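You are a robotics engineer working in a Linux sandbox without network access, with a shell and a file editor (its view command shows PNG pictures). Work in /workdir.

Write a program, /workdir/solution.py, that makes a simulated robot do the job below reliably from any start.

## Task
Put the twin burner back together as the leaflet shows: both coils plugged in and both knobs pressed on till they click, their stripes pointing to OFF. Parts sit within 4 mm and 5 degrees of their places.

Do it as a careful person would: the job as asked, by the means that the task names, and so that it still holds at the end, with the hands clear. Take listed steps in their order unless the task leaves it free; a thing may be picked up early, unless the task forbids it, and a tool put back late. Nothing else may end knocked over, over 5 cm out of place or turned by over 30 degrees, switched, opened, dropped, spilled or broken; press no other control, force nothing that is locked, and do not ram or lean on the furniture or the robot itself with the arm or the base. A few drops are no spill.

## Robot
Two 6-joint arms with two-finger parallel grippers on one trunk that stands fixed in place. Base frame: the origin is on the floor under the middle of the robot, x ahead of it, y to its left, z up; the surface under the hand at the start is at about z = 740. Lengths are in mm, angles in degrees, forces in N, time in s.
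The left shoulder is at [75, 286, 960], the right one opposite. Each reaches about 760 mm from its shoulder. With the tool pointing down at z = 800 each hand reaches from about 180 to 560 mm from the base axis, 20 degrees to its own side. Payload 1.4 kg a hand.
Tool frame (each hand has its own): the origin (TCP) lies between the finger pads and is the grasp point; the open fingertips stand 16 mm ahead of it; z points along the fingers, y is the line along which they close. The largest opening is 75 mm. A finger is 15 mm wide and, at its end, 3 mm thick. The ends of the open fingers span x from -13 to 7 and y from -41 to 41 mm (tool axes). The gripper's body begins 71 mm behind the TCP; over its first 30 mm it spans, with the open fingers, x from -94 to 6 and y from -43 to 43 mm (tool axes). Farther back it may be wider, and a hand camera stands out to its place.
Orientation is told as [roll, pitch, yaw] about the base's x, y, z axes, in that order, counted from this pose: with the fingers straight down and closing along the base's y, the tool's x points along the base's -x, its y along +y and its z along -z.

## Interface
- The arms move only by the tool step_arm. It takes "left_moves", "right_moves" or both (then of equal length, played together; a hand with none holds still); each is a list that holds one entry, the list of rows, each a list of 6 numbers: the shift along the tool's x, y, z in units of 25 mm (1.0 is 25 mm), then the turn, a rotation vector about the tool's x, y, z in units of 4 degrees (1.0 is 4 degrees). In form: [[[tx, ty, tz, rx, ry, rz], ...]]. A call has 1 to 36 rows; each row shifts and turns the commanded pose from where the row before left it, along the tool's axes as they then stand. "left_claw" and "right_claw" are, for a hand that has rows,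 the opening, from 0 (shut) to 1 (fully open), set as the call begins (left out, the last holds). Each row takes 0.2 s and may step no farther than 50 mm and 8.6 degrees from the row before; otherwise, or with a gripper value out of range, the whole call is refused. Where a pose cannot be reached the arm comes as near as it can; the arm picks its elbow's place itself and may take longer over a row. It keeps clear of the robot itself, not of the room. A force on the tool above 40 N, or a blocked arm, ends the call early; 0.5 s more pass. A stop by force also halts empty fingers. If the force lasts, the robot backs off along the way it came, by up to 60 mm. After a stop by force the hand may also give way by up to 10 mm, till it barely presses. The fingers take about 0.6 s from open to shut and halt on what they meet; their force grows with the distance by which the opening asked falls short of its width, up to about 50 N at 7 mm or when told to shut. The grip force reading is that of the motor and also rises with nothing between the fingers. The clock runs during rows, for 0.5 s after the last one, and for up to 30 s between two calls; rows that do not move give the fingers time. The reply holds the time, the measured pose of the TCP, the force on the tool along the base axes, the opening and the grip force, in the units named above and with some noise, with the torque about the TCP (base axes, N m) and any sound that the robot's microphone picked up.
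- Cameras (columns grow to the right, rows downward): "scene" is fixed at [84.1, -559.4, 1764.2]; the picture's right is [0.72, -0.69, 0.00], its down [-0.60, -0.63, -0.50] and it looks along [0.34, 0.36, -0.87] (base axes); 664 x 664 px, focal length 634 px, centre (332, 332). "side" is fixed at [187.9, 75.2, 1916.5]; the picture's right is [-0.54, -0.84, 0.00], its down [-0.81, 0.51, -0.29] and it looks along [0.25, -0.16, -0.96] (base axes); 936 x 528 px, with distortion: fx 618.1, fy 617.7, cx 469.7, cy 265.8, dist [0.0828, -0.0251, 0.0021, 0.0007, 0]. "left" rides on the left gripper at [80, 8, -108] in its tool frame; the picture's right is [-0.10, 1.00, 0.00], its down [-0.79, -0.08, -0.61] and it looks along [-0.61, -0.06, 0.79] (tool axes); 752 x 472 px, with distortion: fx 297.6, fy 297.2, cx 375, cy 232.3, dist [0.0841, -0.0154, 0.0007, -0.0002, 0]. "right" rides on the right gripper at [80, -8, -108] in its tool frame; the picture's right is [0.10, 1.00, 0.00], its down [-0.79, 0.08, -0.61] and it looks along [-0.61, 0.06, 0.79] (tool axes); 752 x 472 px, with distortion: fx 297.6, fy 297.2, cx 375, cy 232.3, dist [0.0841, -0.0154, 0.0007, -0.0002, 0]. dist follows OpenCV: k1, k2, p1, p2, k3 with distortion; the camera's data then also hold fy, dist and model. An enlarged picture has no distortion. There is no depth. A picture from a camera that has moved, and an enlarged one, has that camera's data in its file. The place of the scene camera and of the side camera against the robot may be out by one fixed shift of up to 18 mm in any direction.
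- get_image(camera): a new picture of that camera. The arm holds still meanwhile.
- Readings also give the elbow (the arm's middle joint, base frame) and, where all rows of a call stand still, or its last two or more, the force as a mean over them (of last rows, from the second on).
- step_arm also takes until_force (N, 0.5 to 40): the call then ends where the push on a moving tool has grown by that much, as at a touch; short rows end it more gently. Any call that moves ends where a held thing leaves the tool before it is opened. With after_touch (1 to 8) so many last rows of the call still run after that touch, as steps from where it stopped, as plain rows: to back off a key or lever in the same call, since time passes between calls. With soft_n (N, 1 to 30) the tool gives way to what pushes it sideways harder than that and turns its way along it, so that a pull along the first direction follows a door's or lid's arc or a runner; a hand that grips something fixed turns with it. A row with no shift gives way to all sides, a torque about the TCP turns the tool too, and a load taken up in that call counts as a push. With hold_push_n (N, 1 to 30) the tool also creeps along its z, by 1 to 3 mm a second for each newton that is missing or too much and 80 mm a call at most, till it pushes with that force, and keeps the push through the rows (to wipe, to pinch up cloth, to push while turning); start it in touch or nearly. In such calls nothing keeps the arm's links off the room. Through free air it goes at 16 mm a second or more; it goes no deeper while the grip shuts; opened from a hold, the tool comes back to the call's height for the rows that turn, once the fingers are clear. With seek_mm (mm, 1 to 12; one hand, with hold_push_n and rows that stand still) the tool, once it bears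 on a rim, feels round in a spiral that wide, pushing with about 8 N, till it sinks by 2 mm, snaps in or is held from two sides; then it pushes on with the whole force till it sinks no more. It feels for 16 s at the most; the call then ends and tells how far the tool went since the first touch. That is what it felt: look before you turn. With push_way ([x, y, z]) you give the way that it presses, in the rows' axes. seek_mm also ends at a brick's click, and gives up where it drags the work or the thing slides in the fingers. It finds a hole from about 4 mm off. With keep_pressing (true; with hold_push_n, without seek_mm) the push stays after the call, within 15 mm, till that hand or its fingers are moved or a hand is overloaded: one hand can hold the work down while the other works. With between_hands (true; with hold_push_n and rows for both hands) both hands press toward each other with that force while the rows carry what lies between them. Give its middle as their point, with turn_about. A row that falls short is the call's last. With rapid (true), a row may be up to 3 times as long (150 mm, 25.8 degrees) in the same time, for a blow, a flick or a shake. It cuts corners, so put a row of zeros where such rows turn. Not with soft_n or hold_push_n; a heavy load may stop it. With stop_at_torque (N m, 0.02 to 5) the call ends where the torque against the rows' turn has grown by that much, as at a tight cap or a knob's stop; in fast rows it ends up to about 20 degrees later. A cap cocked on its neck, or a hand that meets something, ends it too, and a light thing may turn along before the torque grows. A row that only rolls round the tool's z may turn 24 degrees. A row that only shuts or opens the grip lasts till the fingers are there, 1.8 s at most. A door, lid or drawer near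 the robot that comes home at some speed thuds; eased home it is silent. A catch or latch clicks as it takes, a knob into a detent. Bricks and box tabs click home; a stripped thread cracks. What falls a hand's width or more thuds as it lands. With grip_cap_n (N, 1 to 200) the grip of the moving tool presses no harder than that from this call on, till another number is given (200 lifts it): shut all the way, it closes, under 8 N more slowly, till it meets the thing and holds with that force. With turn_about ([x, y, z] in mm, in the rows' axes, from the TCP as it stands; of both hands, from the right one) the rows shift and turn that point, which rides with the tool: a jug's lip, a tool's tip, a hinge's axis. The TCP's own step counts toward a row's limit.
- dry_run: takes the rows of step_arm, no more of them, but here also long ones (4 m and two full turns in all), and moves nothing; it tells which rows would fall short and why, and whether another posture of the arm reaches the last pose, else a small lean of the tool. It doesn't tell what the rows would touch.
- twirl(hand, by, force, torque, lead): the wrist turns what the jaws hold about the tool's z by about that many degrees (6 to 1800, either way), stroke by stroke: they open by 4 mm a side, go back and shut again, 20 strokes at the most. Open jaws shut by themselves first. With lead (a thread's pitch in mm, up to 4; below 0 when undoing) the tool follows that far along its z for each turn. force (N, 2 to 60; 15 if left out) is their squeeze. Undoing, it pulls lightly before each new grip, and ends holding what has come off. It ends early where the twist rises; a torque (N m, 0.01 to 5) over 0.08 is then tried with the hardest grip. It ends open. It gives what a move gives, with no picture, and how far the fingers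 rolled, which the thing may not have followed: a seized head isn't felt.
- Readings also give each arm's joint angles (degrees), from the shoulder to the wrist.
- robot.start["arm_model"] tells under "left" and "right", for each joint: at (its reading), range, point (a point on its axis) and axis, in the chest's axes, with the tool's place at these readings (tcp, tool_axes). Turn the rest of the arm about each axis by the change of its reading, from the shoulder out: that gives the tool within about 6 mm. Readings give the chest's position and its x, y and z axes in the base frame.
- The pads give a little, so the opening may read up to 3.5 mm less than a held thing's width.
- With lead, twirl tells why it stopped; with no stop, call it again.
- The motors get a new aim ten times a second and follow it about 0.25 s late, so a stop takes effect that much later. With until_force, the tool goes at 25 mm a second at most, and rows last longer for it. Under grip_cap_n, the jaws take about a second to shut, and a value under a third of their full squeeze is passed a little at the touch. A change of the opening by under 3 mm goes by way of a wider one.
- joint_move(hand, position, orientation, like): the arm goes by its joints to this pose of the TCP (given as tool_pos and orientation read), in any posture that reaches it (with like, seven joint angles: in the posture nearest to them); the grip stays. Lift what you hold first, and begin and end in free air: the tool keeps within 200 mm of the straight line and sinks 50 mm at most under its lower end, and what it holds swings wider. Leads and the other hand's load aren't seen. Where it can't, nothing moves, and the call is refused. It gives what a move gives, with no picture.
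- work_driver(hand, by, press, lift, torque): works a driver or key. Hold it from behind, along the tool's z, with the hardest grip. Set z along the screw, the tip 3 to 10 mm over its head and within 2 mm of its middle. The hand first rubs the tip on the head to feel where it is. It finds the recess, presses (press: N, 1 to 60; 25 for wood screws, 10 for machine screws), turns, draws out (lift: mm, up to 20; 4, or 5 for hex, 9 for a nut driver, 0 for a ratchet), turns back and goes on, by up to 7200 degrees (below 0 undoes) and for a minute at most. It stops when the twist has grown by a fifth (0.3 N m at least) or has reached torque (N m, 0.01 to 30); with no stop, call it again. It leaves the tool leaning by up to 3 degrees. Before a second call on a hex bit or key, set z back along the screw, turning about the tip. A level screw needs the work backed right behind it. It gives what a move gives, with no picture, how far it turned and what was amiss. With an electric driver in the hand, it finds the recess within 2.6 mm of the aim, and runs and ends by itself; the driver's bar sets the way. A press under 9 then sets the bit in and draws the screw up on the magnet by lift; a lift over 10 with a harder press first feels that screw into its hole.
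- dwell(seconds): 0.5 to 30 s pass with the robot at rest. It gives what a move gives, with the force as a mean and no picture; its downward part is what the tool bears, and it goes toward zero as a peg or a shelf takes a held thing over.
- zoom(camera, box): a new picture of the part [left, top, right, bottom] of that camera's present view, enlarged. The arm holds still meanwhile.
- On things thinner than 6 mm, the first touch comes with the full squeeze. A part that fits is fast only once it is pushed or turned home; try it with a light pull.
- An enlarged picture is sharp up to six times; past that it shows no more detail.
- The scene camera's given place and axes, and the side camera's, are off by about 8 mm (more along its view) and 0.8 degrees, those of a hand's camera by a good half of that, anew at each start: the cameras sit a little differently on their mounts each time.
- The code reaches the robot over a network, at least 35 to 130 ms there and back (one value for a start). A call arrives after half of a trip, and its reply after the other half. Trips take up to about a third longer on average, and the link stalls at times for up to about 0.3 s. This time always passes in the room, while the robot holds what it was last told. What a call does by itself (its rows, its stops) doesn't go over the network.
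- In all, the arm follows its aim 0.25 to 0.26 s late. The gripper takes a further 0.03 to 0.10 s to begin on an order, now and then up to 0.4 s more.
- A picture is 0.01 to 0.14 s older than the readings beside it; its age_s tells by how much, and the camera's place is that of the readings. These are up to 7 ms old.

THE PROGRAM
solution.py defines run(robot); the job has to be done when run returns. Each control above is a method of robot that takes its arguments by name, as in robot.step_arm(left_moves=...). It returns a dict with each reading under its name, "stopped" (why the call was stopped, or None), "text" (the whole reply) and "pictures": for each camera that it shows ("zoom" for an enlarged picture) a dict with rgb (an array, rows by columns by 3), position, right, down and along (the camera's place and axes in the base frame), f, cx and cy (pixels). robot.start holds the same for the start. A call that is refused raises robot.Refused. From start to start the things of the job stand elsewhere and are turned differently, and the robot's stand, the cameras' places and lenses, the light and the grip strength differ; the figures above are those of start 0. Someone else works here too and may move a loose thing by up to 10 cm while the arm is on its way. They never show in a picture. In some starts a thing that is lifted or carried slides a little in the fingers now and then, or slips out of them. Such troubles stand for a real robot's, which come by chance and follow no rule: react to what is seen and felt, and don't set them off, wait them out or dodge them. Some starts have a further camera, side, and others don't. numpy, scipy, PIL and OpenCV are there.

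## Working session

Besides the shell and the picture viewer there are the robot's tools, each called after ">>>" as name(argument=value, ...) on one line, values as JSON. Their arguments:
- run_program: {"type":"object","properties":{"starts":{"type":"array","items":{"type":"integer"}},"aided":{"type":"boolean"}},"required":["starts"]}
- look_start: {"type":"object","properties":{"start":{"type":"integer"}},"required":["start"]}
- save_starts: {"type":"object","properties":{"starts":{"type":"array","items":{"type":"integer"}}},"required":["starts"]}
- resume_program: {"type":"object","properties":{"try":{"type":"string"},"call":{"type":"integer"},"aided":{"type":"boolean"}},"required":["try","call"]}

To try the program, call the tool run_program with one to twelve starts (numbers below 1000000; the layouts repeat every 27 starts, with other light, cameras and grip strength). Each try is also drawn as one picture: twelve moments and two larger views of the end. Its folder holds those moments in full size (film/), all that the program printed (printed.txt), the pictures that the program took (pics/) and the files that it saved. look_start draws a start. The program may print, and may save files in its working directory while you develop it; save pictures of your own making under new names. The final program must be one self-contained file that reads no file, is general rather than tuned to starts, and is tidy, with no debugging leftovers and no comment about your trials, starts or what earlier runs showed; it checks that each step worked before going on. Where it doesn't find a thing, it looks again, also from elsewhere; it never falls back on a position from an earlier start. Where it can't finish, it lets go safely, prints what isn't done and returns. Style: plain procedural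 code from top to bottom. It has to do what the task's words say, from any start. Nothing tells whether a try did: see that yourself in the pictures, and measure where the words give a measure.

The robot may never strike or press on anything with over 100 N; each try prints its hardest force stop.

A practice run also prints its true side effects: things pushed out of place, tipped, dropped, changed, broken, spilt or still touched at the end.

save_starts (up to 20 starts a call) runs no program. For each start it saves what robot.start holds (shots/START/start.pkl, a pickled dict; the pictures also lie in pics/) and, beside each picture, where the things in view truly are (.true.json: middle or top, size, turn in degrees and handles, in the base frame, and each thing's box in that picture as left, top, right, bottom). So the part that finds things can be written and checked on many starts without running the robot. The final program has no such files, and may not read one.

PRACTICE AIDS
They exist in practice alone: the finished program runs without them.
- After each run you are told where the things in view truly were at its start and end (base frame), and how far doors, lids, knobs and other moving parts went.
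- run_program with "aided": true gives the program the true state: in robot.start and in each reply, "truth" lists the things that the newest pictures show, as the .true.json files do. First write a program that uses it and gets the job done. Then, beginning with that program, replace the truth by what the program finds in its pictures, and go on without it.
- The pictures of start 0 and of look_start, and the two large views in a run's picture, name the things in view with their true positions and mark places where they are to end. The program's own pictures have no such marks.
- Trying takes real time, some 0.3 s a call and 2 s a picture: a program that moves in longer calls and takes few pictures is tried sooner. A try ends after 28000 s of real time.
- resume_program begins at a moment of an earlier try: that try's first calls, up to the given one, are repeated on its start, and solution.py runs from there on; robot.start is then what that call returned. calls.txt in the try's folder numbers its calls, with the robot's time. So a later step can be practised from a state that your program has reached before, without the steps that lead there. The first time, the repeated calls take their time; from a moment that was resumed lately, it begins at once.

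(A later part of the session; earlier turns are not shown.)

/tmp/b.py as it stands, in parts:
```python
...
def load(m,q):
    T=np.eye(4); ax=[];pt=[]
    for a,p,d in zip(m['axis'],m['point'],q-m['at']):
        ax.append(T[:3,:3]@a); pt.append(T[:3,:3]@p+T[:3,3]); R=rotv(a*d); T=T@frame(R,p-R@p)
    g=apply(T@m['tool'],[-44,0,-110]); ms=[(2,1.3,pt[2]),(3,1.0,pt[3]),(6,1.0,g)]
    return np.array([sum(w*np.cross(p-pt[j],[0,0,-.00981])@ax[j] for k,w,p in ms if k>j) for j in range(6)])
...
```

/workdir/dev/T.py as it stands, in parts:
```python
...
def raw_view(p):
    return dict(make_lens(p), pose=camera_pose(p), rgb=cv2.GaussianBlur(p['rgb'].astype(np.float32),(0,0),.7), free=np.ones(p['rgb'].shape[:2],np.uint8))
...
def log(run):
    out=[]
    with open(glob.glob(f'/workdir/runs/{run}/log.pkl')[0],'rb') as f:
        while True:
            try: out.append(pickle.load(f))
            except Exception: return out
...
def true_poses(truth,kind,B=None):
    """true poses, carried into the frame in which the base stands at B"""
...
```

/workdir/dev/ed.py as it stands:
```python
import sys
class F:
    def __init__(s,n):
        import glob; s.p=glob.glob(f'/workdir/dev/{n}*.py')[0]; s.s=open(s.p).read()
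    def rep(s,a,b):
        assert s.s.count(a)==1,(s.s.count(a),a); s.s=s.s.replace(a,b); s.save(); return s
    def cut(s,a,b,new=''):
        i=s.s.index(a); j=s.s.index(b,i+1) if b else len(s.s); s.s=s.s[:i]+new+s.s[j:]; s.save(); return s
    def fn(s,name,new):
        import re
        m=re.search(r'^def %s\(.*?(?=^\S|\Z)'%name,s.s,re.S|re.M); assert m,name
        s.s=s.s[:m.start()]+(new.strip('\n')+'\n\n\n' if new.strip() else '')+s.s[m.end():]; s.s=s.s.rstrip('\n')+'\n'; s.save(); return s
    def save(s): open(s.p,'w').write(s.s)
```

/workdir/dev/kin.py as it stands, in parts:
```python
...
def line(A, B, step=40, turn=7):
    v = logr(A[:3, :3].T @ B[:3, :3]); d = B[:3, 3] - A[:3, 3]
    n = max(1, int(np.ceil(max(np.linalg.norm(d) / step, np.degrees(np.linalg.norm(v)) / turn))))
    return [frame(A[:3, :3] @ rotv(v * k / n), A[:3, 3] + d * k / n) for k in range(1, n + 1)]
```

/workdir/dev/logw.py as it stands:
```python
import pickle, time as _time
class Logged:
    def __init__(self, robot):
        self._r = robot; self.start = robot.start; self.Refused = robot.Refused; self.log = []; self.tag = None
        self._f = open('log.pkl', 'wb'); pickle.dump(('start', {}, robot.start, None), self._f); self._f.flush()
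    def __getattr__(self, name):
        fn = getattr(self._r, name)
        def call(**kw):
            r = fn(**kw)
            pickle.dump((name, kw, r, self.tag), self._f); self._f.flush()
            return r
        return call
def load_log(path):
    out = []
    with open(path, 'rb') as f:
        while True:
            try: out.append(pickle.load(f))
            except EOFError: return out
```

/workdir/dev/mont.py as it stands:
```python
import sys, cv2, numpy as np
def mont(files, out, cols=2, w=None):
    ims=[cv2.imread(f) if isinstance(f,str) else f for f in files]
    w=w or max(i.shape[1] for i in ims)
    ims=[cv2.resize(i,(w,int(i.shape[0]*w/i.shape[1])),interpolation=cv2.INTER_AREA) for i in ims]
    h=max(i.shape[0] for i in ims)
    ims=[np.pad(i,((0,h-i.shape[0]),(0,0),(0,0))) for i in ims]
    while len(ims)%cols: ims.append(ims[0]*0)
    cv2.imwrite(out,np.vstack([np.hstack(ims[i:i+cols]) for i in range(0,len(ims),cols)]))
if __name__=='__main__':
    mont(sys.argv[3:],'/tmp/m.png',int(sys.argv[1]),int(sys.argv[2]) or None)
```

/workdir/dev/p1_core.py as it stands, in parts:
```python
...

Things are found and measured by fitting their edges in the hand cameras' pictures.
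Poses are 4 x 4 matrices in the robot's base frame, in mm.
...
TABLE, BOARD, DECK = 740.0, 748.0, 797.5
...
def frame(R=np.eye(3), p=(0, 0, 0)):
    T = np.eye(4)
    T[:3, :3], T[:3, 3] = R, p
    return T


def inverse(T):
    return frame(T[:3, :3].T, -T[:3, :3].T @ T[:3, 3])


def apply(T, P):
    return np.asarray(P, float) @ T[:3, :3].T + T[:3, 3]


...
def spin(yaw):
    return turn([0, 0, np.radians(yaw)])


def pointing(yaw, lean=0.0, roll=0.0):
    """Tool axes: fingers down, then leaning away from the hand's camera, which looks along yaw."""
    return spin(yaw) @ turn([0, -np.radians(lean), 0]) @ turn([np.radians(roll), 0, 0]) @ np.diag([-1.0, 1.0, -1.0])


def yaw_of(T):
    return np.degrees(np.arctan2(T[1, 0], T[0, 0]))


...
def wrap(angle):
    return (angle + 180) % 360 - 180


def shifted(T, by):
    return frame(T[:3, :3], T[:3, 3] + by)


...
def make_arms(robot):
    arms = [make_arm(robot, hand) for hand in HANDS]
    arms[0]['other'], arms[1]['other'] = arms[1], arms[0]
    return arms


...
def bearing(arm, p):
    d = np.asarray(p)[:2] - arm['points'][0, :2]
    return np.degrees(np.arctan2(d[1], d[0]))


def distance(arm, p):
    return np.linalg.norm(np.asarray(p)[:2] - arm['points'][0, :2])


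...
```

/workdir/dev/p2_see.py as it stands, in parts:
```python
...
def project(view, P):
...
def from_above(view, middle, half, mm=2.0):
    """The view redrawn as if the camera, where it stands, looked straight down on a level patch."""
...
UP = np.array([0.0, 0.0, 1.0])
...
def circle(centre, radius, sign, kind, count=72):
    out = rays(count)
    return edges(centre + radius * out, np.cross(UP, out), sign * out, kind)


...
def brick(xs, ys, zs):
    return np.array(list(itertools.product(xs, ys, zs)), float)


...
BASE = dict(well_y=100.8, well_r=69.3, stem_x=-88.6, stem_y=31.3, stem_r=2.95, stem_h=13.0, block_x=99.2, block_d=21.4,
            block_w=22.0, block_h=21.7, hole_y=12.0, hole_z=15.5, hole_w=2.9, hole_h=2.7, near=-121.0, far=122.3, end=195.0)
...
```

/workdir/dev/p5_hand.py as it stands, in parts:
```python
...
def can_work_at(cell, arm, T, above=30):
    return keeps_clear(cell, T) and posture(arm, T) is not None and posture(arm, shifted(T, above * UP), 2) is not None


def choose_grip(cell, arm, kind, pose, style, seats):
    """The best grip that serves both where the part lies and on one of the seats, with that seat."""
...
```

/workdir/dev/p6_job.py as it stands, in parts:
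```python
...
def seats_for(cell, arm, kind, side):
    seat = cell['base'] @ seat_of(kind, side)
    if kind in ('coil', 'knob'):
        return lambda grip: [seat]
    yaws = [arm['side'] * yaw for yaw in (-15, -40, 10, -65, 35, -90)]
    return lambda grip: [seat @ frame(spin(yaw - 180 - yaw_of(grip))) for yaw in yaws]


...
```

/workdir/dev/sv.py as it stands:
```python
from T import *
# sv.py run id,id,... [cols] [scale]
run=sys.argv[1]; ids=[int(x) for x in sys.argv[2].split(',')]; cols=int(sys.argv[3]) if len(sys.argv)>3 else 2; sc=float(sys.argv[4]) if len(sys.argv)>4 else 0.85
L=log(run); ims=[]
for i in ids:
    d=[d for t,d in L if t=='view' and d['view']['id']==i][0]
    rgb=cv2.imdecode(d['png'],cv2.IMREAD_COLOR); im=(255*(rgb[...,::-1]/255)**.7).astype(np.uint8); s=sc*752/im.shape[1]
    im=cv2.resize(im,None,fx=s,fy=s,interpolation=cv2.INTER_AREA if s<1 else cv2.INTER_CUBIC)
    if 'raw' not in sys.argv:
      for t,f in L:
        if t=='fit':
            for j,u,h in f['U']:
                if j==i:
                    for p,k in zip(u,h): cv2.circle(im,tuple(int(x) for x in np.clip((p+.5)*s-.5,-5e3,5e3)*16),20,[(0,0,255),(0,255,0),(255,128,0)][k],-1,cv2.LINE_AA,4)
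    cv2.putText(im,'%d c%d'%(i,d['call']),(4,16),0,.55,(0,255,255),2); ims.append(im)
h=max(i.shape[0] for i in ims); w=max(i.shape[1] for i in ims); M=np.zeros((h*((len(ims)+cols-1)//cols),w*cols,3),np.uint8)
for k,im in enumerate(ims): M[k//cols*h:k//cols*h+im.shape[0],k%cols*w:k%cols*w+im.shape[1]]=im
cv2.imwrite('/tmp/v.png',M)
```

>>> run_program(starts=[0,4,9], aided=true)

```text
start 0: the program ran to its end; ended at 135 s after 73 calls; force stops 0; side effects: none; picture: runs/009_start0/film.png
truly, at the start (base frame, mm): twin burner base middle [357.0, -40.0, 775.0], turned -90.0 degrees; drip bowl middle [255.0, 327.0, 759.0], turned 157.0 degrees; trim ring middle [550.0, 320.0, 752.0], turned -114.0 degrees; drip bowl middle [266.0, -470.0, 759.0], turned -107.0 degrees; trim ring middle [577.0, -479.0, 750.0], turned 78.0 degrees; heating coil middle [596.0, 87.0, 755.0], turned -90.0 degrees; heat knob middle [556.0, -43.0, 759.0], turned -2.0 degrees; heating coil middle [596.0, -167.0, 755.0], turned -90.0 degrees; heat knob middle [645.0, -40.0, 759.0], turned -55.0 degrees; green cutting board middle [420.0, -405.0, 744.0], turned -89.0 degrees; red cutting board middle [420.0, 313.0, 744.0], turned -90.0 degrees; grater crank middle [506.0, -645.0, 752.0], turned 162.0 degrees; yellow cutting board middle [600.0, -40.0, 744.0], turned -90.0 degrees
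truly, at the end (base frame, mm): twin burner base middle [356.0, -29.0, 775.0], turned -89.0 degrees; drip bowl middle [354.0, 70.0, 789.0], turned 126.0 degrees; trim ring middle [550.0, 320.0, 752.0], turned -114.0 degrees; drip bowl middle [375.0, -258.0, 790.0], turned 70.0 degrees; trim ring middle [579.0, -486.0, 750.0], turned 80.0 degrees; heating coil middle [596.0, 87.0, 755.0], turned -90.0 degrees; heat knob middle [556.0, -43.0, 759.0], turned -2.0 degrees; heating coil middle [596.0, -167.0, 755.0], turned -90.0 degrees; heat knob middle [645.0, -40.0, 759.0], turned -55.0 degrees; green cutting board middle [422.0, -421.0, 744.0], turned -87.0 degrees; red cutting board middle [420.0, 313.0, 744.0], turned -90.0 degrees; yellow cutting board middle [600.0, -40.0, 744.0], turned -90.0 degrees
bowl -1 a move was cut short: stopped in row 6 (right hand): the held thing left the tool; the commanded pose is now the measured one

start 4: the program ran to its end; ended at 84 s after 32 calls; force stops 0; side effects: none; picture: runs/009_start4/film.png
truly, at the start (base frame, mm): twin burner base middle [357.0, 60.0, 775.0], turned -90.0 degrees; drip bowl middle [272.0, 490.0, 759.0], turned 90.0 degrees; trim ring middle [528.0, 485.0, 752.0], turned -13.0 degrees; drip bowl middle [322.0, -316.0, 759.0], turned -95.0 degrees; trim ring middle [536.0, -381.0, 752.0], turned -30.0 degrees; heating coil middle [596.0, 187.0, 755.0], turned -90.0 degrees; heat knob middle [538.0, 58.0, 759.0], turned 145.0 degrees; heating coil middle [596.0, -67.0, 755.0], turned -90.0 degrees; heat knob middle [671.0, -205.0, 751.0], turned -77.0 degrees; green cutting board middle [416.0, -295.0, 744.0], turned -94.0 degrees; red cutting board middle [414.0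, 413.0, 744.0], turned -90.0 degrees; yellow cutting board middle [600.0, 60.0, 744.0], turned -90.0 degrees
truly, at the end (base frame, mm): twin burner base middle [357.0, 60.0, 775.0], turned -90.0 degrees; drip bowl middle [272.0, 490.0, 759.0], turned 90.0 degrees; trim ring middle [528.0, 485.0, 752.0], turned -13.0 degrees; drip bowl middle [322.0, -316.0, 759.0], turned -95.0 degrees; trim ring middle [536.0, -381.0, 752.0], turned -30.0 degrees; heating coil middle [596.0, 187.0, 755.0], turned -90.0 degrees; heat knob middle [538.0, 58.0, 759.0], turned 145.0 degrees; heating coil middle [596.0, -67.0, 755.0], turned -90.0 degrees; heat knob middle [671.0, -205.0, 751.0], turned -77.0 degrees; red cutting board middle [414.0, 413.0, 744.0], turned -90.0 degrees; green cutting board middle [416.0, -295.0, 744.0], turned -94.0 degrees; grater crank middle [506.0, -545.0, 752.0], turned 162.0 degrees; grater housing middle [620.0, -560.0, 816.0], turned -90.0 degrees
bowl 1 a move was cut short: stopped in row 9 (left hand): the arm was blocked; the commanded pose is now the measured one

start 9: the program ran to its end; ended at 92 s after 41 calls; force stops 0; side effects: burner bowl0 is still touched; picture: runs/009_start9/film.png
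truly, at the start (base frame, mm): twin burner base middle [357.0, 10.0, 775.0], turned -90.0 degrees; drip bowl middle [300.0, 347.0, 759.0], turned -66.0 degrees; trim ring middle [543.0, 369.0, 752.0], turned -56.0 degrees; drip bowl middle [302.0, -396.0, 759.0], turned 68.0 degrees; trim ring middle [519.0, -429.0, 752.0], turned -175.0 degrees; heating coil middle [596.0, 137.0, 755.0], turned -90.0 degrees; heat knob middle [603.0, 22.0, 759.0], turned -153.0 degrees; heating coil middle [596.0, -117.0, 755.0], turned -90.0 degrees; heat knob middle [688.0, 7.0, 759.0], turned -93.0 degrees; red cutting board middle [427.0, 356.0, 744.0], turned -91.0 degrees; green cutting board middle [412.0, -351.0, 744.0], turned -97.0 degrees; yellow cutting board middle [600.0, 10.0, 744.0], turned -90.0 degrees
truly, at the end (base frame, mm): twin burner base middle [357.0, 10.0, 775.0], turned -90.0 degrees; drip bowl middle [303.0, 356.0, 783.0], turned -65.0 degrees; trim ring middle [543.0, 369.0, 752.0], turned -56.0 degrees; drip bowl middle [302.0, -396.0, 759.0], turned 68.0 degrees; trim ring middle [519.0, -429.0, 752.0], turned -175.0 degrees; heating coil middle [596.0, 137.0, 755.0], turned -90.0 degrees; heat knob middle [603.0, 22.0, 759.0], turned -153.0 degrees; heating coil middle [596.0, -117.0, 755.0], turned -90.0 degrees; heat knob middle [688.0, 7.0, 759.0], turned -93.0 degrees; red cutting board middle [427.0, 356.0, 744.0], turned -91.0 degrees; green cutting board middle [412.0, -351.0, 744.0], turned -97.0 degrees; grater crank middle [506.0, -595.0, 752.0], turned 162.0 degrees; grater housing middle [620.0, -610.0, 816.0], turned -90.0 degrees
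bowl 1 the bowl is not where it was seen
```

```bash
cd /workdir; dev/py dev/tl.py 009_start0 40 | cut -c1-150; echo; dev/py dev/tl.py 009_start4 29 | cut -c1-150;echo; dev/py dev/tl.py 009_start9 30 | cut -c1-150
```

```text
40 92 play glide l [232.2 410.9 790.9] err [ 3.4  4.1 -0.9  1.2 -0.6 -0.3]
41   view 18 l f462
41     fit <genexpr> 0.72 81 [254.4 343.5 756.3] yaw -0.2 tilt 3.5 d [ 1.4  2.4 -1.5  0.8  0.7  0. ]
42 93 play glide l [235.5 413.1 862.8] err [ 3.3  2.2 -0.9  0.8 -1.1 -0.1]
43 96 play swing l [362.4 136.3 872.1] err [-1.8  2.8  8.3 -0.2  0.4  0.6]
44 98 play glide l [368.  135.4 866.2] err [ 3.8  1.8 13.  -0.6 -0.8  0.9]
45   view 19 l f298
45     fit <genexpr> 0.30 32 [354.7  63.2 835.8] yaw -29.1 tilt 1.4 d [-0.3 -0.1 -0.4  0.4 -0.5  0. ]
45     fit <genexpr> 0.38 40 [370.   74.  819.6] yaw -27.3 tilt 20.2 d [-0.1  0.1  0.1  1.1  0.4  0. ]
45     fit <genexpr> 0.31 32 [348.3  81.3 808.7] yaw -29.5 tilt 18.8 d [-0.2  0.7 -0.3 -0.2  0.8  0. ]
45     fit <genexpr> 0.31 33 [350.6  67.6 836.6] yaw -29.0 tilt 6.6 d [-0.2 -0.9 -0.4 -0.   0.7 -0. ]
45     fit track_base 0.88 150 [347.4 -41.1 793.6] yaw -0.3 tilt 0.4 d [-1.8 -2.8 -3.9  0.4  0.  -0.3]
46 101 play glide l [366.1 144.  834. ] err [ 2.7 13.7  4.3  2.  -0.5  0. ]
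47   view 20 l f298
47     fit <genexpr> 0.24 26 [351.2  73.9 800.7] yaw -30.3 tilt 1.8 d [ 0.1 -0.4 -0.  -0.7 -0.3 -0. ]
47     fit <genexpr> 0.73 79 [348.7  80.1 783.3] yaw -29.8 tilt 14.2 d [ 0.4  0.3 -0.6  0.2  2.   0. ]
47     fit <genexpr> 0.72 82 [348.4  81.7 785.9] yaw -30.7 tilt 16.6 d [ 1.  -1.  -0.7  0.5 -2.3 -0. ]
47     fit <genexpr> 0.56 62 [348.9  77.4 780.6] yaw -29.4 tilt 18.0 d [ 0.1  0.1  0.1 -2.2  1.   0. ]
47     fit track_base 0.92 173 [347.5 -43.1 794.9] yaw -0.3 tilt 0.1 d [ 0.1 -2.   1.3 -0.3  0.  -0. ]
48 103 play settle l [362.5 140.  817.2] err [ -5.4   5.3 -14.5   2.3   1.7   0.6]
49 104 play settle l [362.9 138.7 819. ] err [-2.5  6.2 -6.   1.5  0.7 -0.3]
50 106 play glide l [362.3 137.1 817. ] err [-4.4  5.  -0.7  1.5  1.1  0.3]
50 MSG drop 8.9 width 12.7 tips [16.  21.9]
51   view 21 l f298
52     {'left_claw': 0.3293333333333333} w 25.1 F [-8.49, 8.83, 8.18]  []
53 109 play glide l [358.6 123.9 849. ] err [-2.7 -8.6 -5.6 -1.4  0.1 -1.1]
54   view 22 l f298
54 STATE bowl1 [347.52 -43.09 794.94] -0.33861277080790836
54 MSG bowl 25 10
55     {'hand': 'left', 'position': [366.1, 118.3, 849.4], 'orientation': [-29.8, -1.8, -14.1], 'like': [17.0, 30.5, 0.0, 101.3, 44.7, 60.3, 3.3]} w 7
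56 113 play swing l [294.4 410.4 960.2] err [ 4.4 -9.6  0.2 -2.4 -1.4 -0.2]
57     {'hand': 'right', 'position': [294.4, -425.4, 958.2], 'orientation': [0.3, -0.7, -20.1], 'like': [-27.2, 7.7, 0.0, 101.1, 70.5, 89.6, -7.1]} w 
58     {'right_claw': 0.0} w 0.0 F [-7.52, 2.16, -3.66]  []
58 116 play swing r [ 278.8 -397.2  980.8] err [-0.2  0.7 -1.3  0.1  0.3 -0.1]
59   view 23 r f298
60   view 24 r f713
60     fit <genexpr> 0.84 111 [ 259.  -469.6  751.1] yaw 0.0 tilt 1.2 d [-0.3  1.1  3.4  0.1  1.2 -0. ]
60     fit <genexpr> 0.94 124 [ 259.2 -469.7  751.3] yaw -0.0 tilt 0.6 d [ 0.6 -1.6 -4.5 -0.2  0.6  0. ]
60     fit <genexpr> 0.52 69 [ 260.1 -469.6  745.9] yaw -0.0 tilt 0.3 d [-1.7  2.5  5.4  0.2 -0.2 -0. ]
61     {'right_claw': 0.4266666666666667} w 32.2 F [0.8, 0.1, 2.9]  []
61 119 play swing r [ 201.4 -519.4  852.9] err [-3.6  1.2 -0.6  0.4  0.9 -0.6]
62     {'right_claw': 0.4266666666666667} w 32.2 F [-0.91, -0.41, 3.35]  []
62 120 play glide r [ 205.2 -519.   823.3] err [ 0.2  1.5 -1.1  0.  -0.1  0.3]
63   view 25 r f530
63     fit <genexpr> 0.82 99 [ 260.6 -473.6  751. ] yaw -0.0 tilt 1.4 d [ 1.3  0.7 -1.5 -1.   0.3  0. ]
64 122 play glide r [ 206.7 -524.7  794. ] err [ 0.2 -0.8 -0.3  0.1 -0.  -0.3]
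65   view 26 r f497
65     fit <genexpr> 0.76 91 [ 260.5 -474.4  750.5] yaw -0.0 tilt 1.6 d [-0.1 -0.8 -0.5 -0.1  0.2 -0. ]
66 124 play glide r [ 206.1 -525.6  779.8] err [-0.4 -0.9 -0.3 -0.3  0.  -0.3]
67   view 27 r f471
67     fit <genexpr> 0.75 88 [ 260.7 -474.5  750.2] yaw -0.0 tilt 1.7 d [ 0.2 -0.1 -0.3 -0.  -0.   0. ]
68     {'right_claw': 0.0} w 14.0 F [-1.33, -1.74, 4.99]  []
69 128 play glide r [ 207.1 -527.6  792.6] err [ 0.7 -2.4 -1.1 -0.5  0.2  0.1]
70   view 28 r f468
70     fit <genexpr> 0.14 16 [ 261.5 -476.8  762. ] yaw 0.0 tilt 1.9 d [-0.1  0.5 -0.5  0.4 -0.  -0. ]
70     fit <genexpr> 0.76 86 [ 258.8 -481.1  755.7] yaw -0.2 tilt 6.6 d [-1.2 -0.7  0.   1.5 -0.7 -0. ]
70     fit <genexpr> 0.32 35 [ 256.5 -480.8  756.2] yaw -2.9 tilt 7.6 d [-2.1  0.5  0.3 -0.5  2.6 -0. ]
70     fit <genexpr> 0.77 87 [ 259.  -481.1  755.6] yaw -3.0 tilt 6.6 d [-2.9 -0.6  3.   6.6  4.1 -0. ]
71 130 play glide r [ 212.  -523.9  866.2] err [ 4.8  3.7  4.   1.  -1.3 -0.4]
72 133 play swing r [ 375.7 -248.6  897.6] err [  9.9 -33.2  35.4  -7.6  -2.   -5.5]
73     {} w 0.0 F [1.16, -0.17, 6.66] stopped in row 6 (right hand): the held thing left the tool; the comma []
73 135 play glide r [ 339.7 -183.   826.9] err [-26.1  32.4 -22.    7.1   6.6   1.6]

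29     {'left_claw': 0.0} w 0.0 F [-7.5, -2.07, -3.37]  []
29 81 play swing l [284.  416.6 976.7] err [2.4 1.4 0.2 0.  0.1 0. ]
30   view 13 l f298
31   view 14 l f731
31     fit <genexpr> 0.83 110 [262.2 495.5 752.2] yaw 0.0 tilt 0.2 d [-0.2 -1.4  4.4  0.2  0.1 -0. ]
31     fit <genexpr> 0.83 110 [262.1 495.5 752.3] yaw 0.0 tilt 0.2 d [ 0.5  1.5 -3.5  0.1  0.1  0. ]
31     fit <genexpr> 0.83 109 [262.2 495.6 752.1] yaw 0.0 tilt 0.3 d [-1.6 -1.6 12.6  0.2  0.1 -0. ]
32     {'left_claw': 0.4266666666666667} w 32.2 F [0.2, -0.1, 0.0] stopped in row 9 (left hand): the arm was blocked; the commanded pose  []
32 84 play swing l [242.6 507.5 895.4] err [ 36.1 -40.1  41.9   5.9  16.2  -9.9]

30   view 13 l f298
31   view 14 l f768
31     fit <genexpr> 0.85 105 [317.4 337.3 751.2] yaw -0.0 tilt 0.3 d [-0.9  0.   2.7  0.1 -0.3 -0. ]
31     fit <genexpr> 0.85 105 [317.4 337.3 751.3] yaw -0.0 tilt 0.2 d [ 1.9 -0.7 -4.9  0.1 -0.2  0. ]
31     fit <genexpr> 0.86 106 [317.5 337.3 751. ] yaw -0.0 tilt 0.4 d [-3.9  1.7 10.3  0.1 -0.4 -0. ]
32     {'left_claw': 0.4266666666666667} w 31.9 F [-7.2, -5.6, 0.6]  []
32 82 play swing l [320.8 394.4 850.9] err [ 0.9  2.2 -2.6  0.6  0.1  0.6]
33     {'left_claw': 0.4266666666666667} w 31.9 F [-8.87, -3.94, 1.26]  []
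33 84 play glide l [354.2 403.3 820.3] err [ 1.4 -0.5 -3.  -0.1 -0.2 -0.5]
34   view 15 l f550
34     fit <genexpr> 0.88 105 [322.4 336.1 747.4] yaw -0.0 tilt 1.1 d [ 0.2 -3.1 -3.4  0.4 -0.6  0. ]
35 86 play glide l [354.4 400.5 794.6] err [-3.1 -2.   5.2 -0.7  1.2 -0. ]
36   view 16 l f517
36     fit <genexpr> 0.91 94 [322.3 335.6 748.6] yaw 0.0 tilt 1.4 d [-0.1 -0.6  1.2 -1.9  1.3 -0. ]
37 89 play glide l [361.4 407.  774.3] err [ 3.3  4.2  0.6  0.8 -0.5  0.1]
38 90 play settle l [359.9 404.5 774.7] err [ 1.8  1.5  1.   0.6 -0.3  0.2]
39 91 play settle l [359.9 404.3 774.5] err [ 1.9  1.4  0.8  0.4 -0.   0.3]
40 92 play settle l [359.8 404.1 774.4] err [ 1.7  1.4  0.7  0.5 -0.1  0.3]
41   view 17 l f499
41     fit <genexpr> 0.11 10 [321.8 336.8 748.9] yaw 0.0 tilt 1.3 d [-0.5  1.3  0.3  0.1 -0.1  0. ]
```

View /workdir/runs/009_start4/film.png

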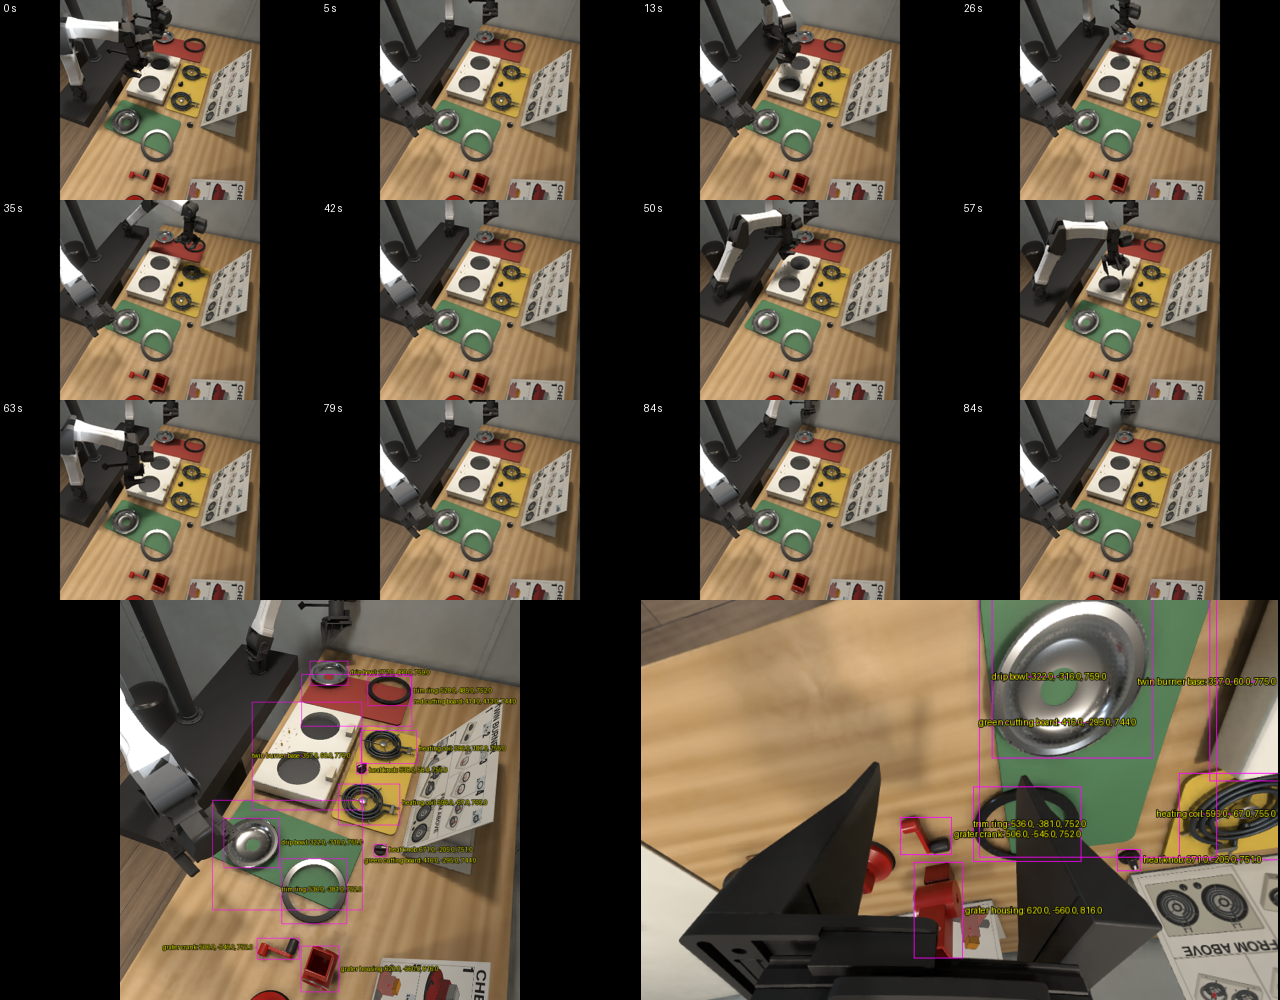

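```bash
cd /workdir; dev/py - <<'E'
from T import *
for run in ('009_start0','009_start9'):
  L=log(run); last={}
  for t,d in L:
    if t=='view' and d['view']['id']>14:
        for x in d['truth']:
            if x['name']=='drip bowl' and np.linalg.norm(np.array(x['centre'])-d['view']['tool'][:3,3])<150: print(run,d['view']['id'],d['width'],x['centre'],x['tilt'],x['foot_top_z'],'tip z %.1f'%apply(d['view']['tool'],[0,0,16])[2])
E
dev/py dev/sv.py 009_start0 18,19,28 3 .56; cp /tmp/v.png /tmp/v1.png; dev/py dev/sv.py 009_start9 15,16,17 3 .56; dev/py - <<'E'
import cv2,numpy as np
cv2.imwrite('/tmp/v.png',np.vstack([cv2.imread('/tmp/v1.png'),cv2.imread('/tmp/v.png')]))
E
ls shots shots/0 shots/0/pics 2>/dev/null | head -50
```

```text
009_start0 15 31.6 [255.0, 327.0, 759.0] 0 [748.0, 771.0] tip z 809.4
009_start0 16 31.6 [255.0, 327.0, 759.0] 0 [748.0, 771.0] tip z 776.7
009_start0 17 31.6 [255.0, 327.0, 759.0] 0 [748.0, 771.0] tip z 762.3
009_start0 18 13.6 [260.0, 336.0, 768.0] 2 [753.0, 783.0] tip z 775.1
009_start0 19 9.7 [359.0, 83.0, 812.0] 36 [738.0, 885.0] tip z 850.5
009_start0 20 12.7 [356.0, 81.0, 800.0] 16 [760.0, 841.0] tip z 818.4
009_start0 21 12.7 [351.0, 69.0, 796.0] 5 [776.0, 815.0] tip z 802.7
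009_start0 22 24.9 [351.0, 59.0, 808.0] 13 [771.0, 845.0] tip z 835.2
009_start0 25 32.2 [266.0, -470.0, 759.0] 0 [748.0, 771.0] tip z 808.9
009_start0 26 32.2 [266.0, -470.0, 759.0] 0 [748.0, 771.0] tip z 779.5
009_start0 27 32.2 [266.0, -470.0, 759.0] 0 [748.0, 771.0] tip z 765.3
009_start0 28 13.3 [264.0, -476.0, 764.0] 5 [743.0, 785.0] tip z 777.9
009_start9 15 31.9 [300.0, 347.0, 759.0] 0 [748.0, 771.0] tip z 808.3
009_start9 16 31.9 [300.0, 346.0, 761.0] 2 [745.0, 778.0] tip z 782.0
009_start9 17 31.5 [303.0, 356.0, 783.0] 33 [714.0, 852.0] tip z 762.3
shots:
0
1
10
11
12
13
14
15
16
17
18
19
2
3
4
5
6
7
8
9

shots/0:
pics
start.pkl

shots/0/pics:
000_left.json
000_left.png
000_left.true.json
000_right.json
000_right.png
000_right.true.json
000_scene.json
000_scene.png
000_scene.true.json
000_side.json
000_side.png
000_side.true.json
```

View /tmp/v.png

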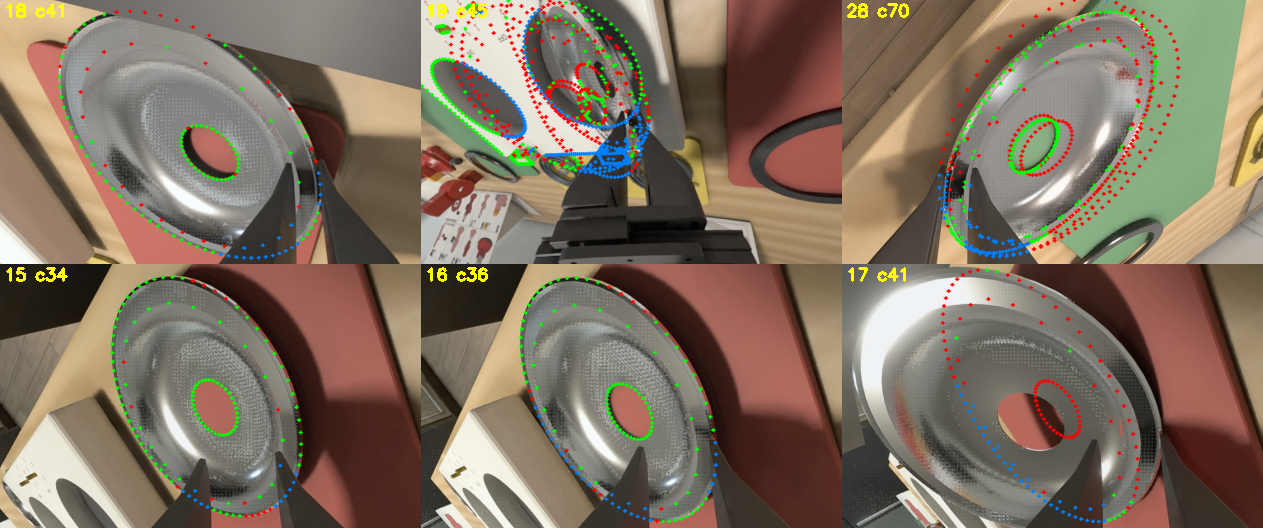

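```bash
cd /workdir; dev/py - <<'E'
from T import *
ims=[]
for s in (4,0,9,12,7,15):
    st=pickle.load(open(f'/workdir/shots/{s}/start.pkl','rb')); tr=json.load(open(f'/workdir/shots/{s}/pics/000_scene.true.json'))
    tr=tr if isinstance(tr,list) else tr.get('things',tr)
    b=[t for t in tr if t['name']=='twin burner base'][0]; c=b.get('centre',b.get('middle'))
    v=raw_view(st['pictures']['scene']); p=from_above(v,[c[0]+200,c[1],740],(600,900),3.5); im=(255*(p['rgb'][...,::-1]/255)**.7).astype(np.uint8).copy()
    for y in (500,600,700,-600): 
        u=project(p,[[c[0]-400,c[1]+y,740],[c[0]+800,c[1]+y,740]]).astype(int); cv2.line(im,tuple(map(int,u[0])),tuple(map(int,u[1])),(0,255,255),1)
    for x in (400,500,600):
        u=project(p,[[c[0]+x,c[1]-900,740],[c[0]+x,c[1]+900,740]]).astype(int); cv2.line(im,tuple(map(int,u[0])),tuple(map(int,u[1])),(255,255,0),1)
    cv2.putText(im,'%d %s'%(s,c[:2]),(4,330),0,.5,(255,255,255),1); ims.append(im)
cv2.imwrite('/tmp/v.png',np.vstack([np.hstack(ims[k:k+2]) for k in (0,2,4)]))
E
```

```text
(no output)
```

View /tmp/v.png

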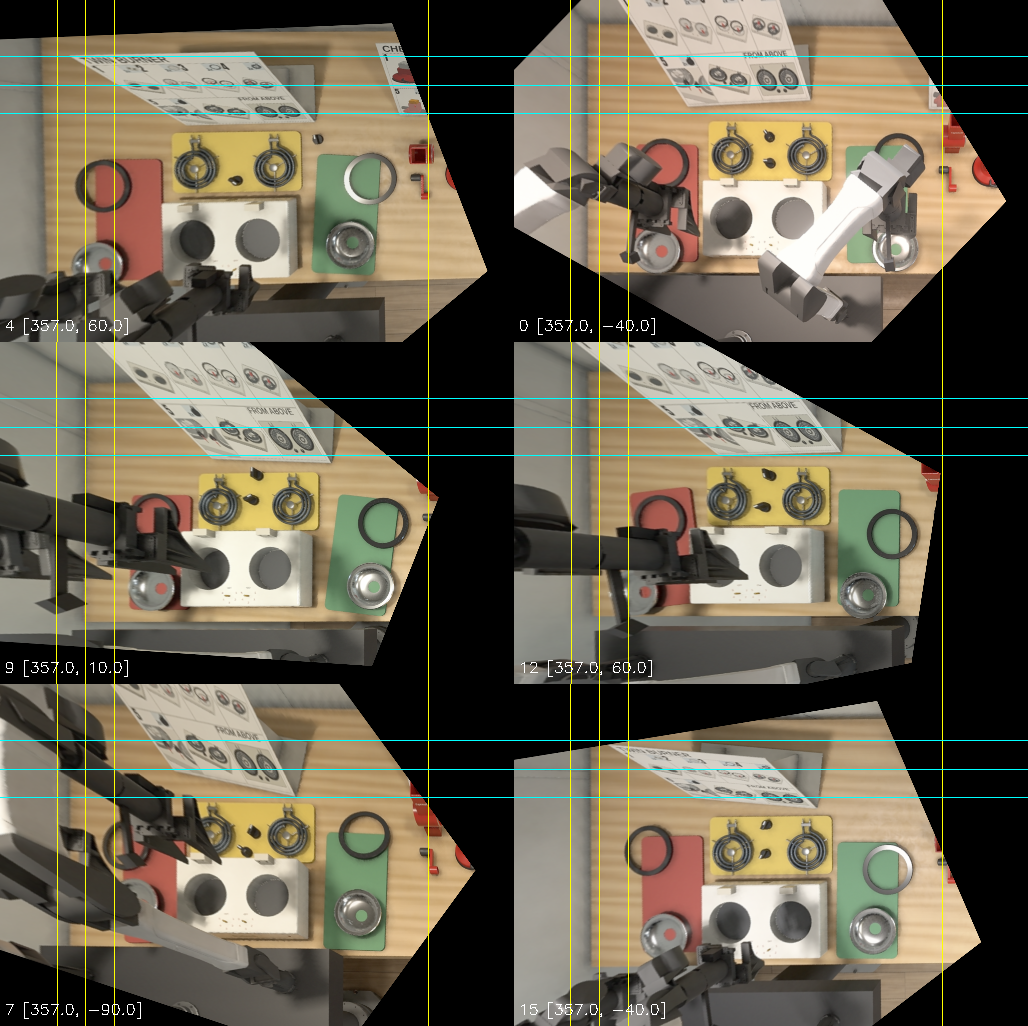

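```bash
cd /workdir; dev/py - <<'E'
from T import *
L=log('009_start4')
for t,d in L:
    if t=='call' and d['call']==32: print(d['reply']['text'][:420], len(d['kw']['left_moves'][0]))
    if t=='play' and d['call']==32:
        print(np.degrees(d['want']),np.degrees(d['q'])); 
        for T in(d['tool'],d['goal']): print(apply(T,[[0,0,16],[86,8,-117],[-94,0,-80],[-44,0,-200],[0,60,-80],[0,-60,-80]]).round(0).tolist())
ims=[]
for s,c in ((4,'side'),(0,'side'),(12,'side'),(7,'scene')):
    st=pickle.load(open(f'/workdir/shots/{s}/start.pkl','rb'))
    c=c if c in st['pictures'] else 'scene'
    v=raw_view(st['pictures'][c]); im=(255*(v['rgb'][...,::-1]/255)**.5).astype(np.uint8).copy()
    for z,col in((890,(0,255,255)),):
        P=np.array([[150,-600,z],[150,-300,z],[150,0,z],[150,300,z],[150,600,z],[-100,600,z],[-100,-600,z]]); u=project(v,P).astype(int)
        cv2.polylines(im,[u[:5].astype(np.int32)],False,col,1)
        for p in u[:5]: cv2.circle(im,tuple(map(int,p)),3,col,-1)
    k=420/im.shape[0]; im=cv2.resize(im,None,fx=k,fy=k); M=np.zeros((420,640,3),np.uint8); M[:,:min(640,im.shape[1])]=im[:420,:640]; ims.append(M)
cv2.imwrite('/tmp/v.png',np.vstack([np.hstack(ims[k:k+2]) for k in (0,2)]))
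E
```

```text
t: 84.4
left_tool_pos: [248.8, 502.8, 893.8]
left_orientation: [-29.7, 9.2, 35.5]
left_ft_force: [0.2, -0.1, 0.0]
left_moment: [-0.05, -0.12, -0.02]
left_width: 32.2
left_grip_force: 0.1
left_joint angles: [-57.7, 30.6, 0.0, 93.7, 75.9, 66.0, -24.1]
left_elbow: [146.0, 433.6, 1188.0]
right_tool_pos: [281.2, -428.4, 960.6]
right_orientation: [-1.9, 3.3, -15.9]
right_ft_force: [0.2, 0.0, 0.1]
right_moment: [0.0, 0.0, 0 10
[-73.8   40.05  93.99  73.    52.53 -38.51] [-57.68  30.59  93.69  75.93  66.02 -24.07]
[[246.0, 500.0, 882.0], [147.0, 518.0, 1005.0], [303.0, 600.0, 950.0], [240.0, 628.0, 1061.0], [193.0, 585.0, 935.0], [262.0, 506.0, 994.0]]
[[214.0, 540.0, 842.0], [83.0, 549.0, 931.0], [233.0, 654.0, 910.0], [138.0, 678.0, 995.0], [137.0, 618.0, 868.0], [197.0, 557.0, 953.0]]
```

View /tmp/v.png

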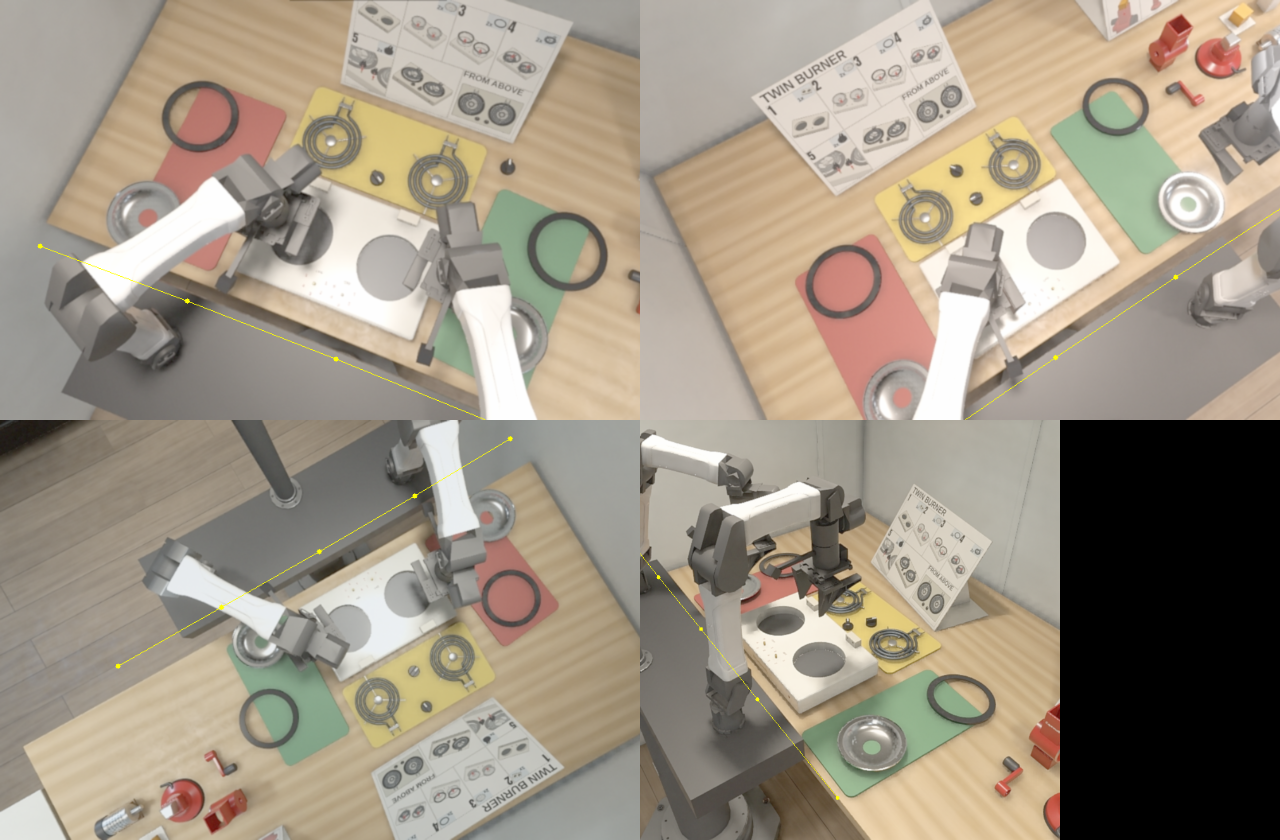

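```bash
cd /workdir; dev/py - <<'E'
from ed import F
f=F('p3')
f.rep("[290, 420 * arm['side'], 960]","[290, 400 * arm['side'], 960]")
f=F('p5')
f.rep("RIM_GRIP = dict(bowl=(68.0, 13.0, 25), ring=(76.5, 3.5, 0))    # radius, height and roll of the fingertips\n","")
f.rep("GRIPPED = dict(bowl=(4, 20)","GRIPPED = dict(bowl=(8, 20)")
f.fn('grip_pose','''
def grip_pose(yaw, lean, place, pad, lowest):
    """The tool with the point pad (mm along the fingertips' edge) over the place and no part of them under lowest."""
    R = pointing(yaw, lean)
    T = frame(R, np.array(place) - R @ [pad, 0, 16])
    return shifted(T, UP * max(0, lowest - apply(T, [[4, 0, 16], [-9, 0, 16]])[:, 2].min()))
''')
f.fn('grips','''
def grips(arm, pose, style):
    """Ways to hold a part, as tool poses in its frame, the best first."""
    ahead, options = wrap(bearing(arm, pose[:3, 3]) - yaw_of(pose)), []
    if style in ('bowl', 'ring'):
        radius, height = dict(bowl=(71.0, 18.5), ring=(76.5, 3.5))[style]
        for angle, hand, lean in itertools.product(range(0, 360, 15), (90, -90), (0, 12, 24)):
            place = spin(angle) @ [radius, 0, height]
            options.append((lean + 0.08 * abs(wrap(angle + hand - ahead)), grip_pose(angle + hand, lean, place, -2.5, height - lean / 12)))
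    elif style == 'coil':
        for yaw, lean in itertools.product((0, -10, 10, -20, 20, 60, -60, 50, -50, 120, -120, 180), range(16, 47, 3)):
            options.append((lean + 0.3 * abs(yaw), grip_pose(yaw, lean, [0, 0, 5.5], -4.5, 2.2)))
    elif style == 'knob':
        for lean in range(0, 31, 5):
            options.append((lean, grip_pose(0, lean, [0, 0, 10.5], -2.5, 10.5)))
    else:
        for twist, lean in itertools.product((0, -15, 15, -30, 30, -60, 60, -90, 90), range(0, 58, 2)):
            options.append((lean + 0.1 * abs(twist), grip_pose(ahead + twist, lean, [0, 0, 2], -2.5 + lean / 9, 2)))
    return [T for _, T in sorted(options, key=lambda pair: pair[0])]
''')
f.fn('keeps_clear','''
def keeps_clear(cell, T):
    """Whether the hand and its camera stay off the burner, the table, the robot's platform and what stands beside the work."""
    P = apply(T, np.vstack([brick((8, -90), (-60, 0, 60), (-58, -100)), brick((73, 99), (-22, 0, 22), (-104, -131)),
                            brick((8,), (-30, 30), (-30,)), brick((5, -95), (-50, 50), (-230,))]))
    x, y, z = apply(inverse(cell['base']), P).T
    over = (x > BASE['near'] - 10) & (x < BASE['far'] + 10) & (np.abs(y) < BASE['end'] + 10)
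    floor = np.where(over, np.where((x < BASE['block_x'] - 10) | (np.abs(np.abs(y) - BASE['well_y']) < 34), 27, 6), BOARD - DECK + 4)
    platform = (P[:, 0] < 165) & (np.abs(P[:, 1]) < 450) & (P[:, 2] < 900)
    return bool(np.all((z > floor) & (np.abs(y) < 570) & ~platform))
''')
f.rep("for grip in grips(arm, kind, pose, style):","for grip in grips(arm, pose, style):")
E
cat > /tmp/feas.py <<'E'
from T import *
class R: pass
def lean_of(T): return np.degrees(np.arccos(-T[2,2]))
for s in range(20):
    r=R(); r.start=pickle.load(open(f'/workdir/shots/{s}/start.pkl','rb')); tr={}
    for f in glob.glob(f'/workdir/shots/{s}/pics/*.true.json'):
        j=json.load(open(f))
        for t in (j if isinstance(j,list) else j['things']): tr[t['name'],tuple(t['centre'])]=t
    tr=list(tr.values()); b=[t for t in tr if t['name']=='twin burner base'][0]
    arms=make_arms(r)
    cell=dict(arms=arms,done=set(),clutter=[],base=frame(spin(b['yaw']+90),[b['centre'][0]+1,b['centre'][1],DECK]))
    out='%2d %s'%(s,b['centre'][:2])
    for kind in sys.argv[1:]:
        for P in true_poses(tr,kind):
            side=1 if P[1,3]>b['centre'][1] else -1; txt=' | %s(%d,%d)'%(kind[0],*P[:2,3])
            for arm in sorted(arms,key=lambda a:distance(a,P[:3,3])):
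                c=choose_grip(cell,arm,kind,P,kind,seats_for(cell,arm,kind,side))
                if c: txt+=' %s y%.0f l%.0f'%(arm['hand'][0],wrap(yaw_of(c[0])-180),lean_of(c[0])); break
            else:
                if kind=='knob':
                    for arm in sorted(arms,key=lambda a:distance(a,P[:3,3])):
                        g=next((g for g in grips(arm,P,'skirt') if can_work_at(cell,arm,P@g)),None)
                        if g is not None: txt+=' skirt %s tw%.0f l%.0f'%(arm['hand'][0],wrap(yaw_of(P@g)-180-bearing(arm,P[:3,3])),lean_of(g)); break
                    else: txt+=' NONE r%.0f'%min(distance(a,P[:3,3]) for a in arms)
                else: txt+=' NONE r%.0f'%min(distance(a,P[:3,3]) for a in arms)
            out+=txt
    print(out)
E
cd dev; time ./py /tmp/feas.py coil knob
```

```text
 0 [357.0, -40.0] | c(580,87) l y0 l19 | c(580,-167) r y0 l16 | k(556,-43) skirt r tw0 l18 | k(645,-40) skirt r tw-0 l36
 1 [364.0, -96.0] | c(630,37) l y-50 l34 | c(630,-217) r y0 l22 | k(490,-432) r y0 l0 | k(728,-72) NONE r706
 2 [357.0, 10.0] | c(580,137) l y0 l16 | c(580,-117) r y0 l16 | k(565,29) skirt l tw0 l20 | k(671,34) skirt l tw0 l42
 3 [357.0, 60.0] | c(580,187) l y0 l16 | c(580,-67) r y0 l19 | k(545,74) l y0 l0 | k(598,45) skirt l tw0 l26
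 4 [357.0, 60.0] | c(580,187) l y0 l16 | c(580,-67) r y0 l22 | k(538,58) skirt l tw-0 l12 | k(671,-205) skirt r tw-0 l30
 5 [357.0, 60.0] | c(580,187) l y0 l16 | c(580,-67) r y0 l22 | k(560,69) skirt l tw0 l16 | k(667,74) skirt l tw0 l38
 6 [307.0, -40.0] | c(530,87) l y0 l16 | c(530,-167) r y0 l16 | k(491,-52) r y0 l0 | k(546,-47) skirt r tw0 l16
 7 [357.0, -90.0] | c(580,37) l y-10 l22 | c(580,-217) r y0 l16 | k(528,-76) r y0 l10 | k(593,-104) skirt r tw0 l20
 8 [357.0, -40.0] | c(580,87) l y0 l19 | c(580,-167) r y0 l16 | k(574,-59) skirt r tw0 l20 | k(677,-30) skirt r tw0 l44
 9 [357.0, 10.0] | c(580,137) l y0 l16 | c(580,-117) r y0 l16 | k(603,22) skirt l tw15 l30 | k(688,7) skirt l tw0 l50
10 [357.0, 60.0] | c(580,187) l y0 l16 | c(580,-67) r y0 l22 | k(602,76) skirt l tw15 l24 | k(620,-234) skirt r tw0 l18
11 [307.0, 60.0] | c(530,187) l y0 l16 | c(530,-67) r y0 l16 | k(603,-223) skirt r tw0 l14 | k(595,60) skirt l tw0 l24
12 [357.0, 60.0] | c(580,187) l y0 l16 | c(580,-67) r y0 l22 | k(560,66) skirt l tw0 l16 | k(667,46) skirt l tw0 l40
13 [357.0, -40.0] | c(580,87) l y0 l19 | c(580,-167) r y0 l16 | k(519,-40) skirt r tw-15 l10 | k(594,-66) skirt r tw-0 l22
14 [357.0, -40.0] | c(580,87) l y0 l19 | c(580,-167) r y0 l16 | k(562,-16) skirt r tw0 l22 | k(678,-50) skirt r tw-0 l42
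15 [357.0, -40.0] | c(580,87) l y0 l19 | c(580,-167) r y0 l16 | k(573,-25) skirt r tw0 l22 | k(672,-30) skirt r tw0 l42
16 [357.0, 60.0] | c(580,187) l y0 l16 | c(580,-67) r y0 l22 | k(668,46) skirt l tw-0 l40 | k(404,-202) r y0 l0
17 [357.0, -40.0] | c(580,87) l y0 l19 | c(580,-167) r y0 l16 | k(542,-51) skirt r tw0 l14 | k(659,-63) skirt r tw0 l36
18 [307.0, -90.0] | c(530,37) l y0 l16 | c(530,-217) r y0 l16 | k(525,-90) r y0 l5 | k(589,-109) skirt r tw0 l18
19 [357.0, -40.0] | c(580,87) l y0 l19 | c(580,-167) r y0 l16 | k(586,-62) skirt r tw0 l22 | k(409,196) l y0 l0
real	1m44.932s
user	1m42.094s
sys	0m0.190s
```

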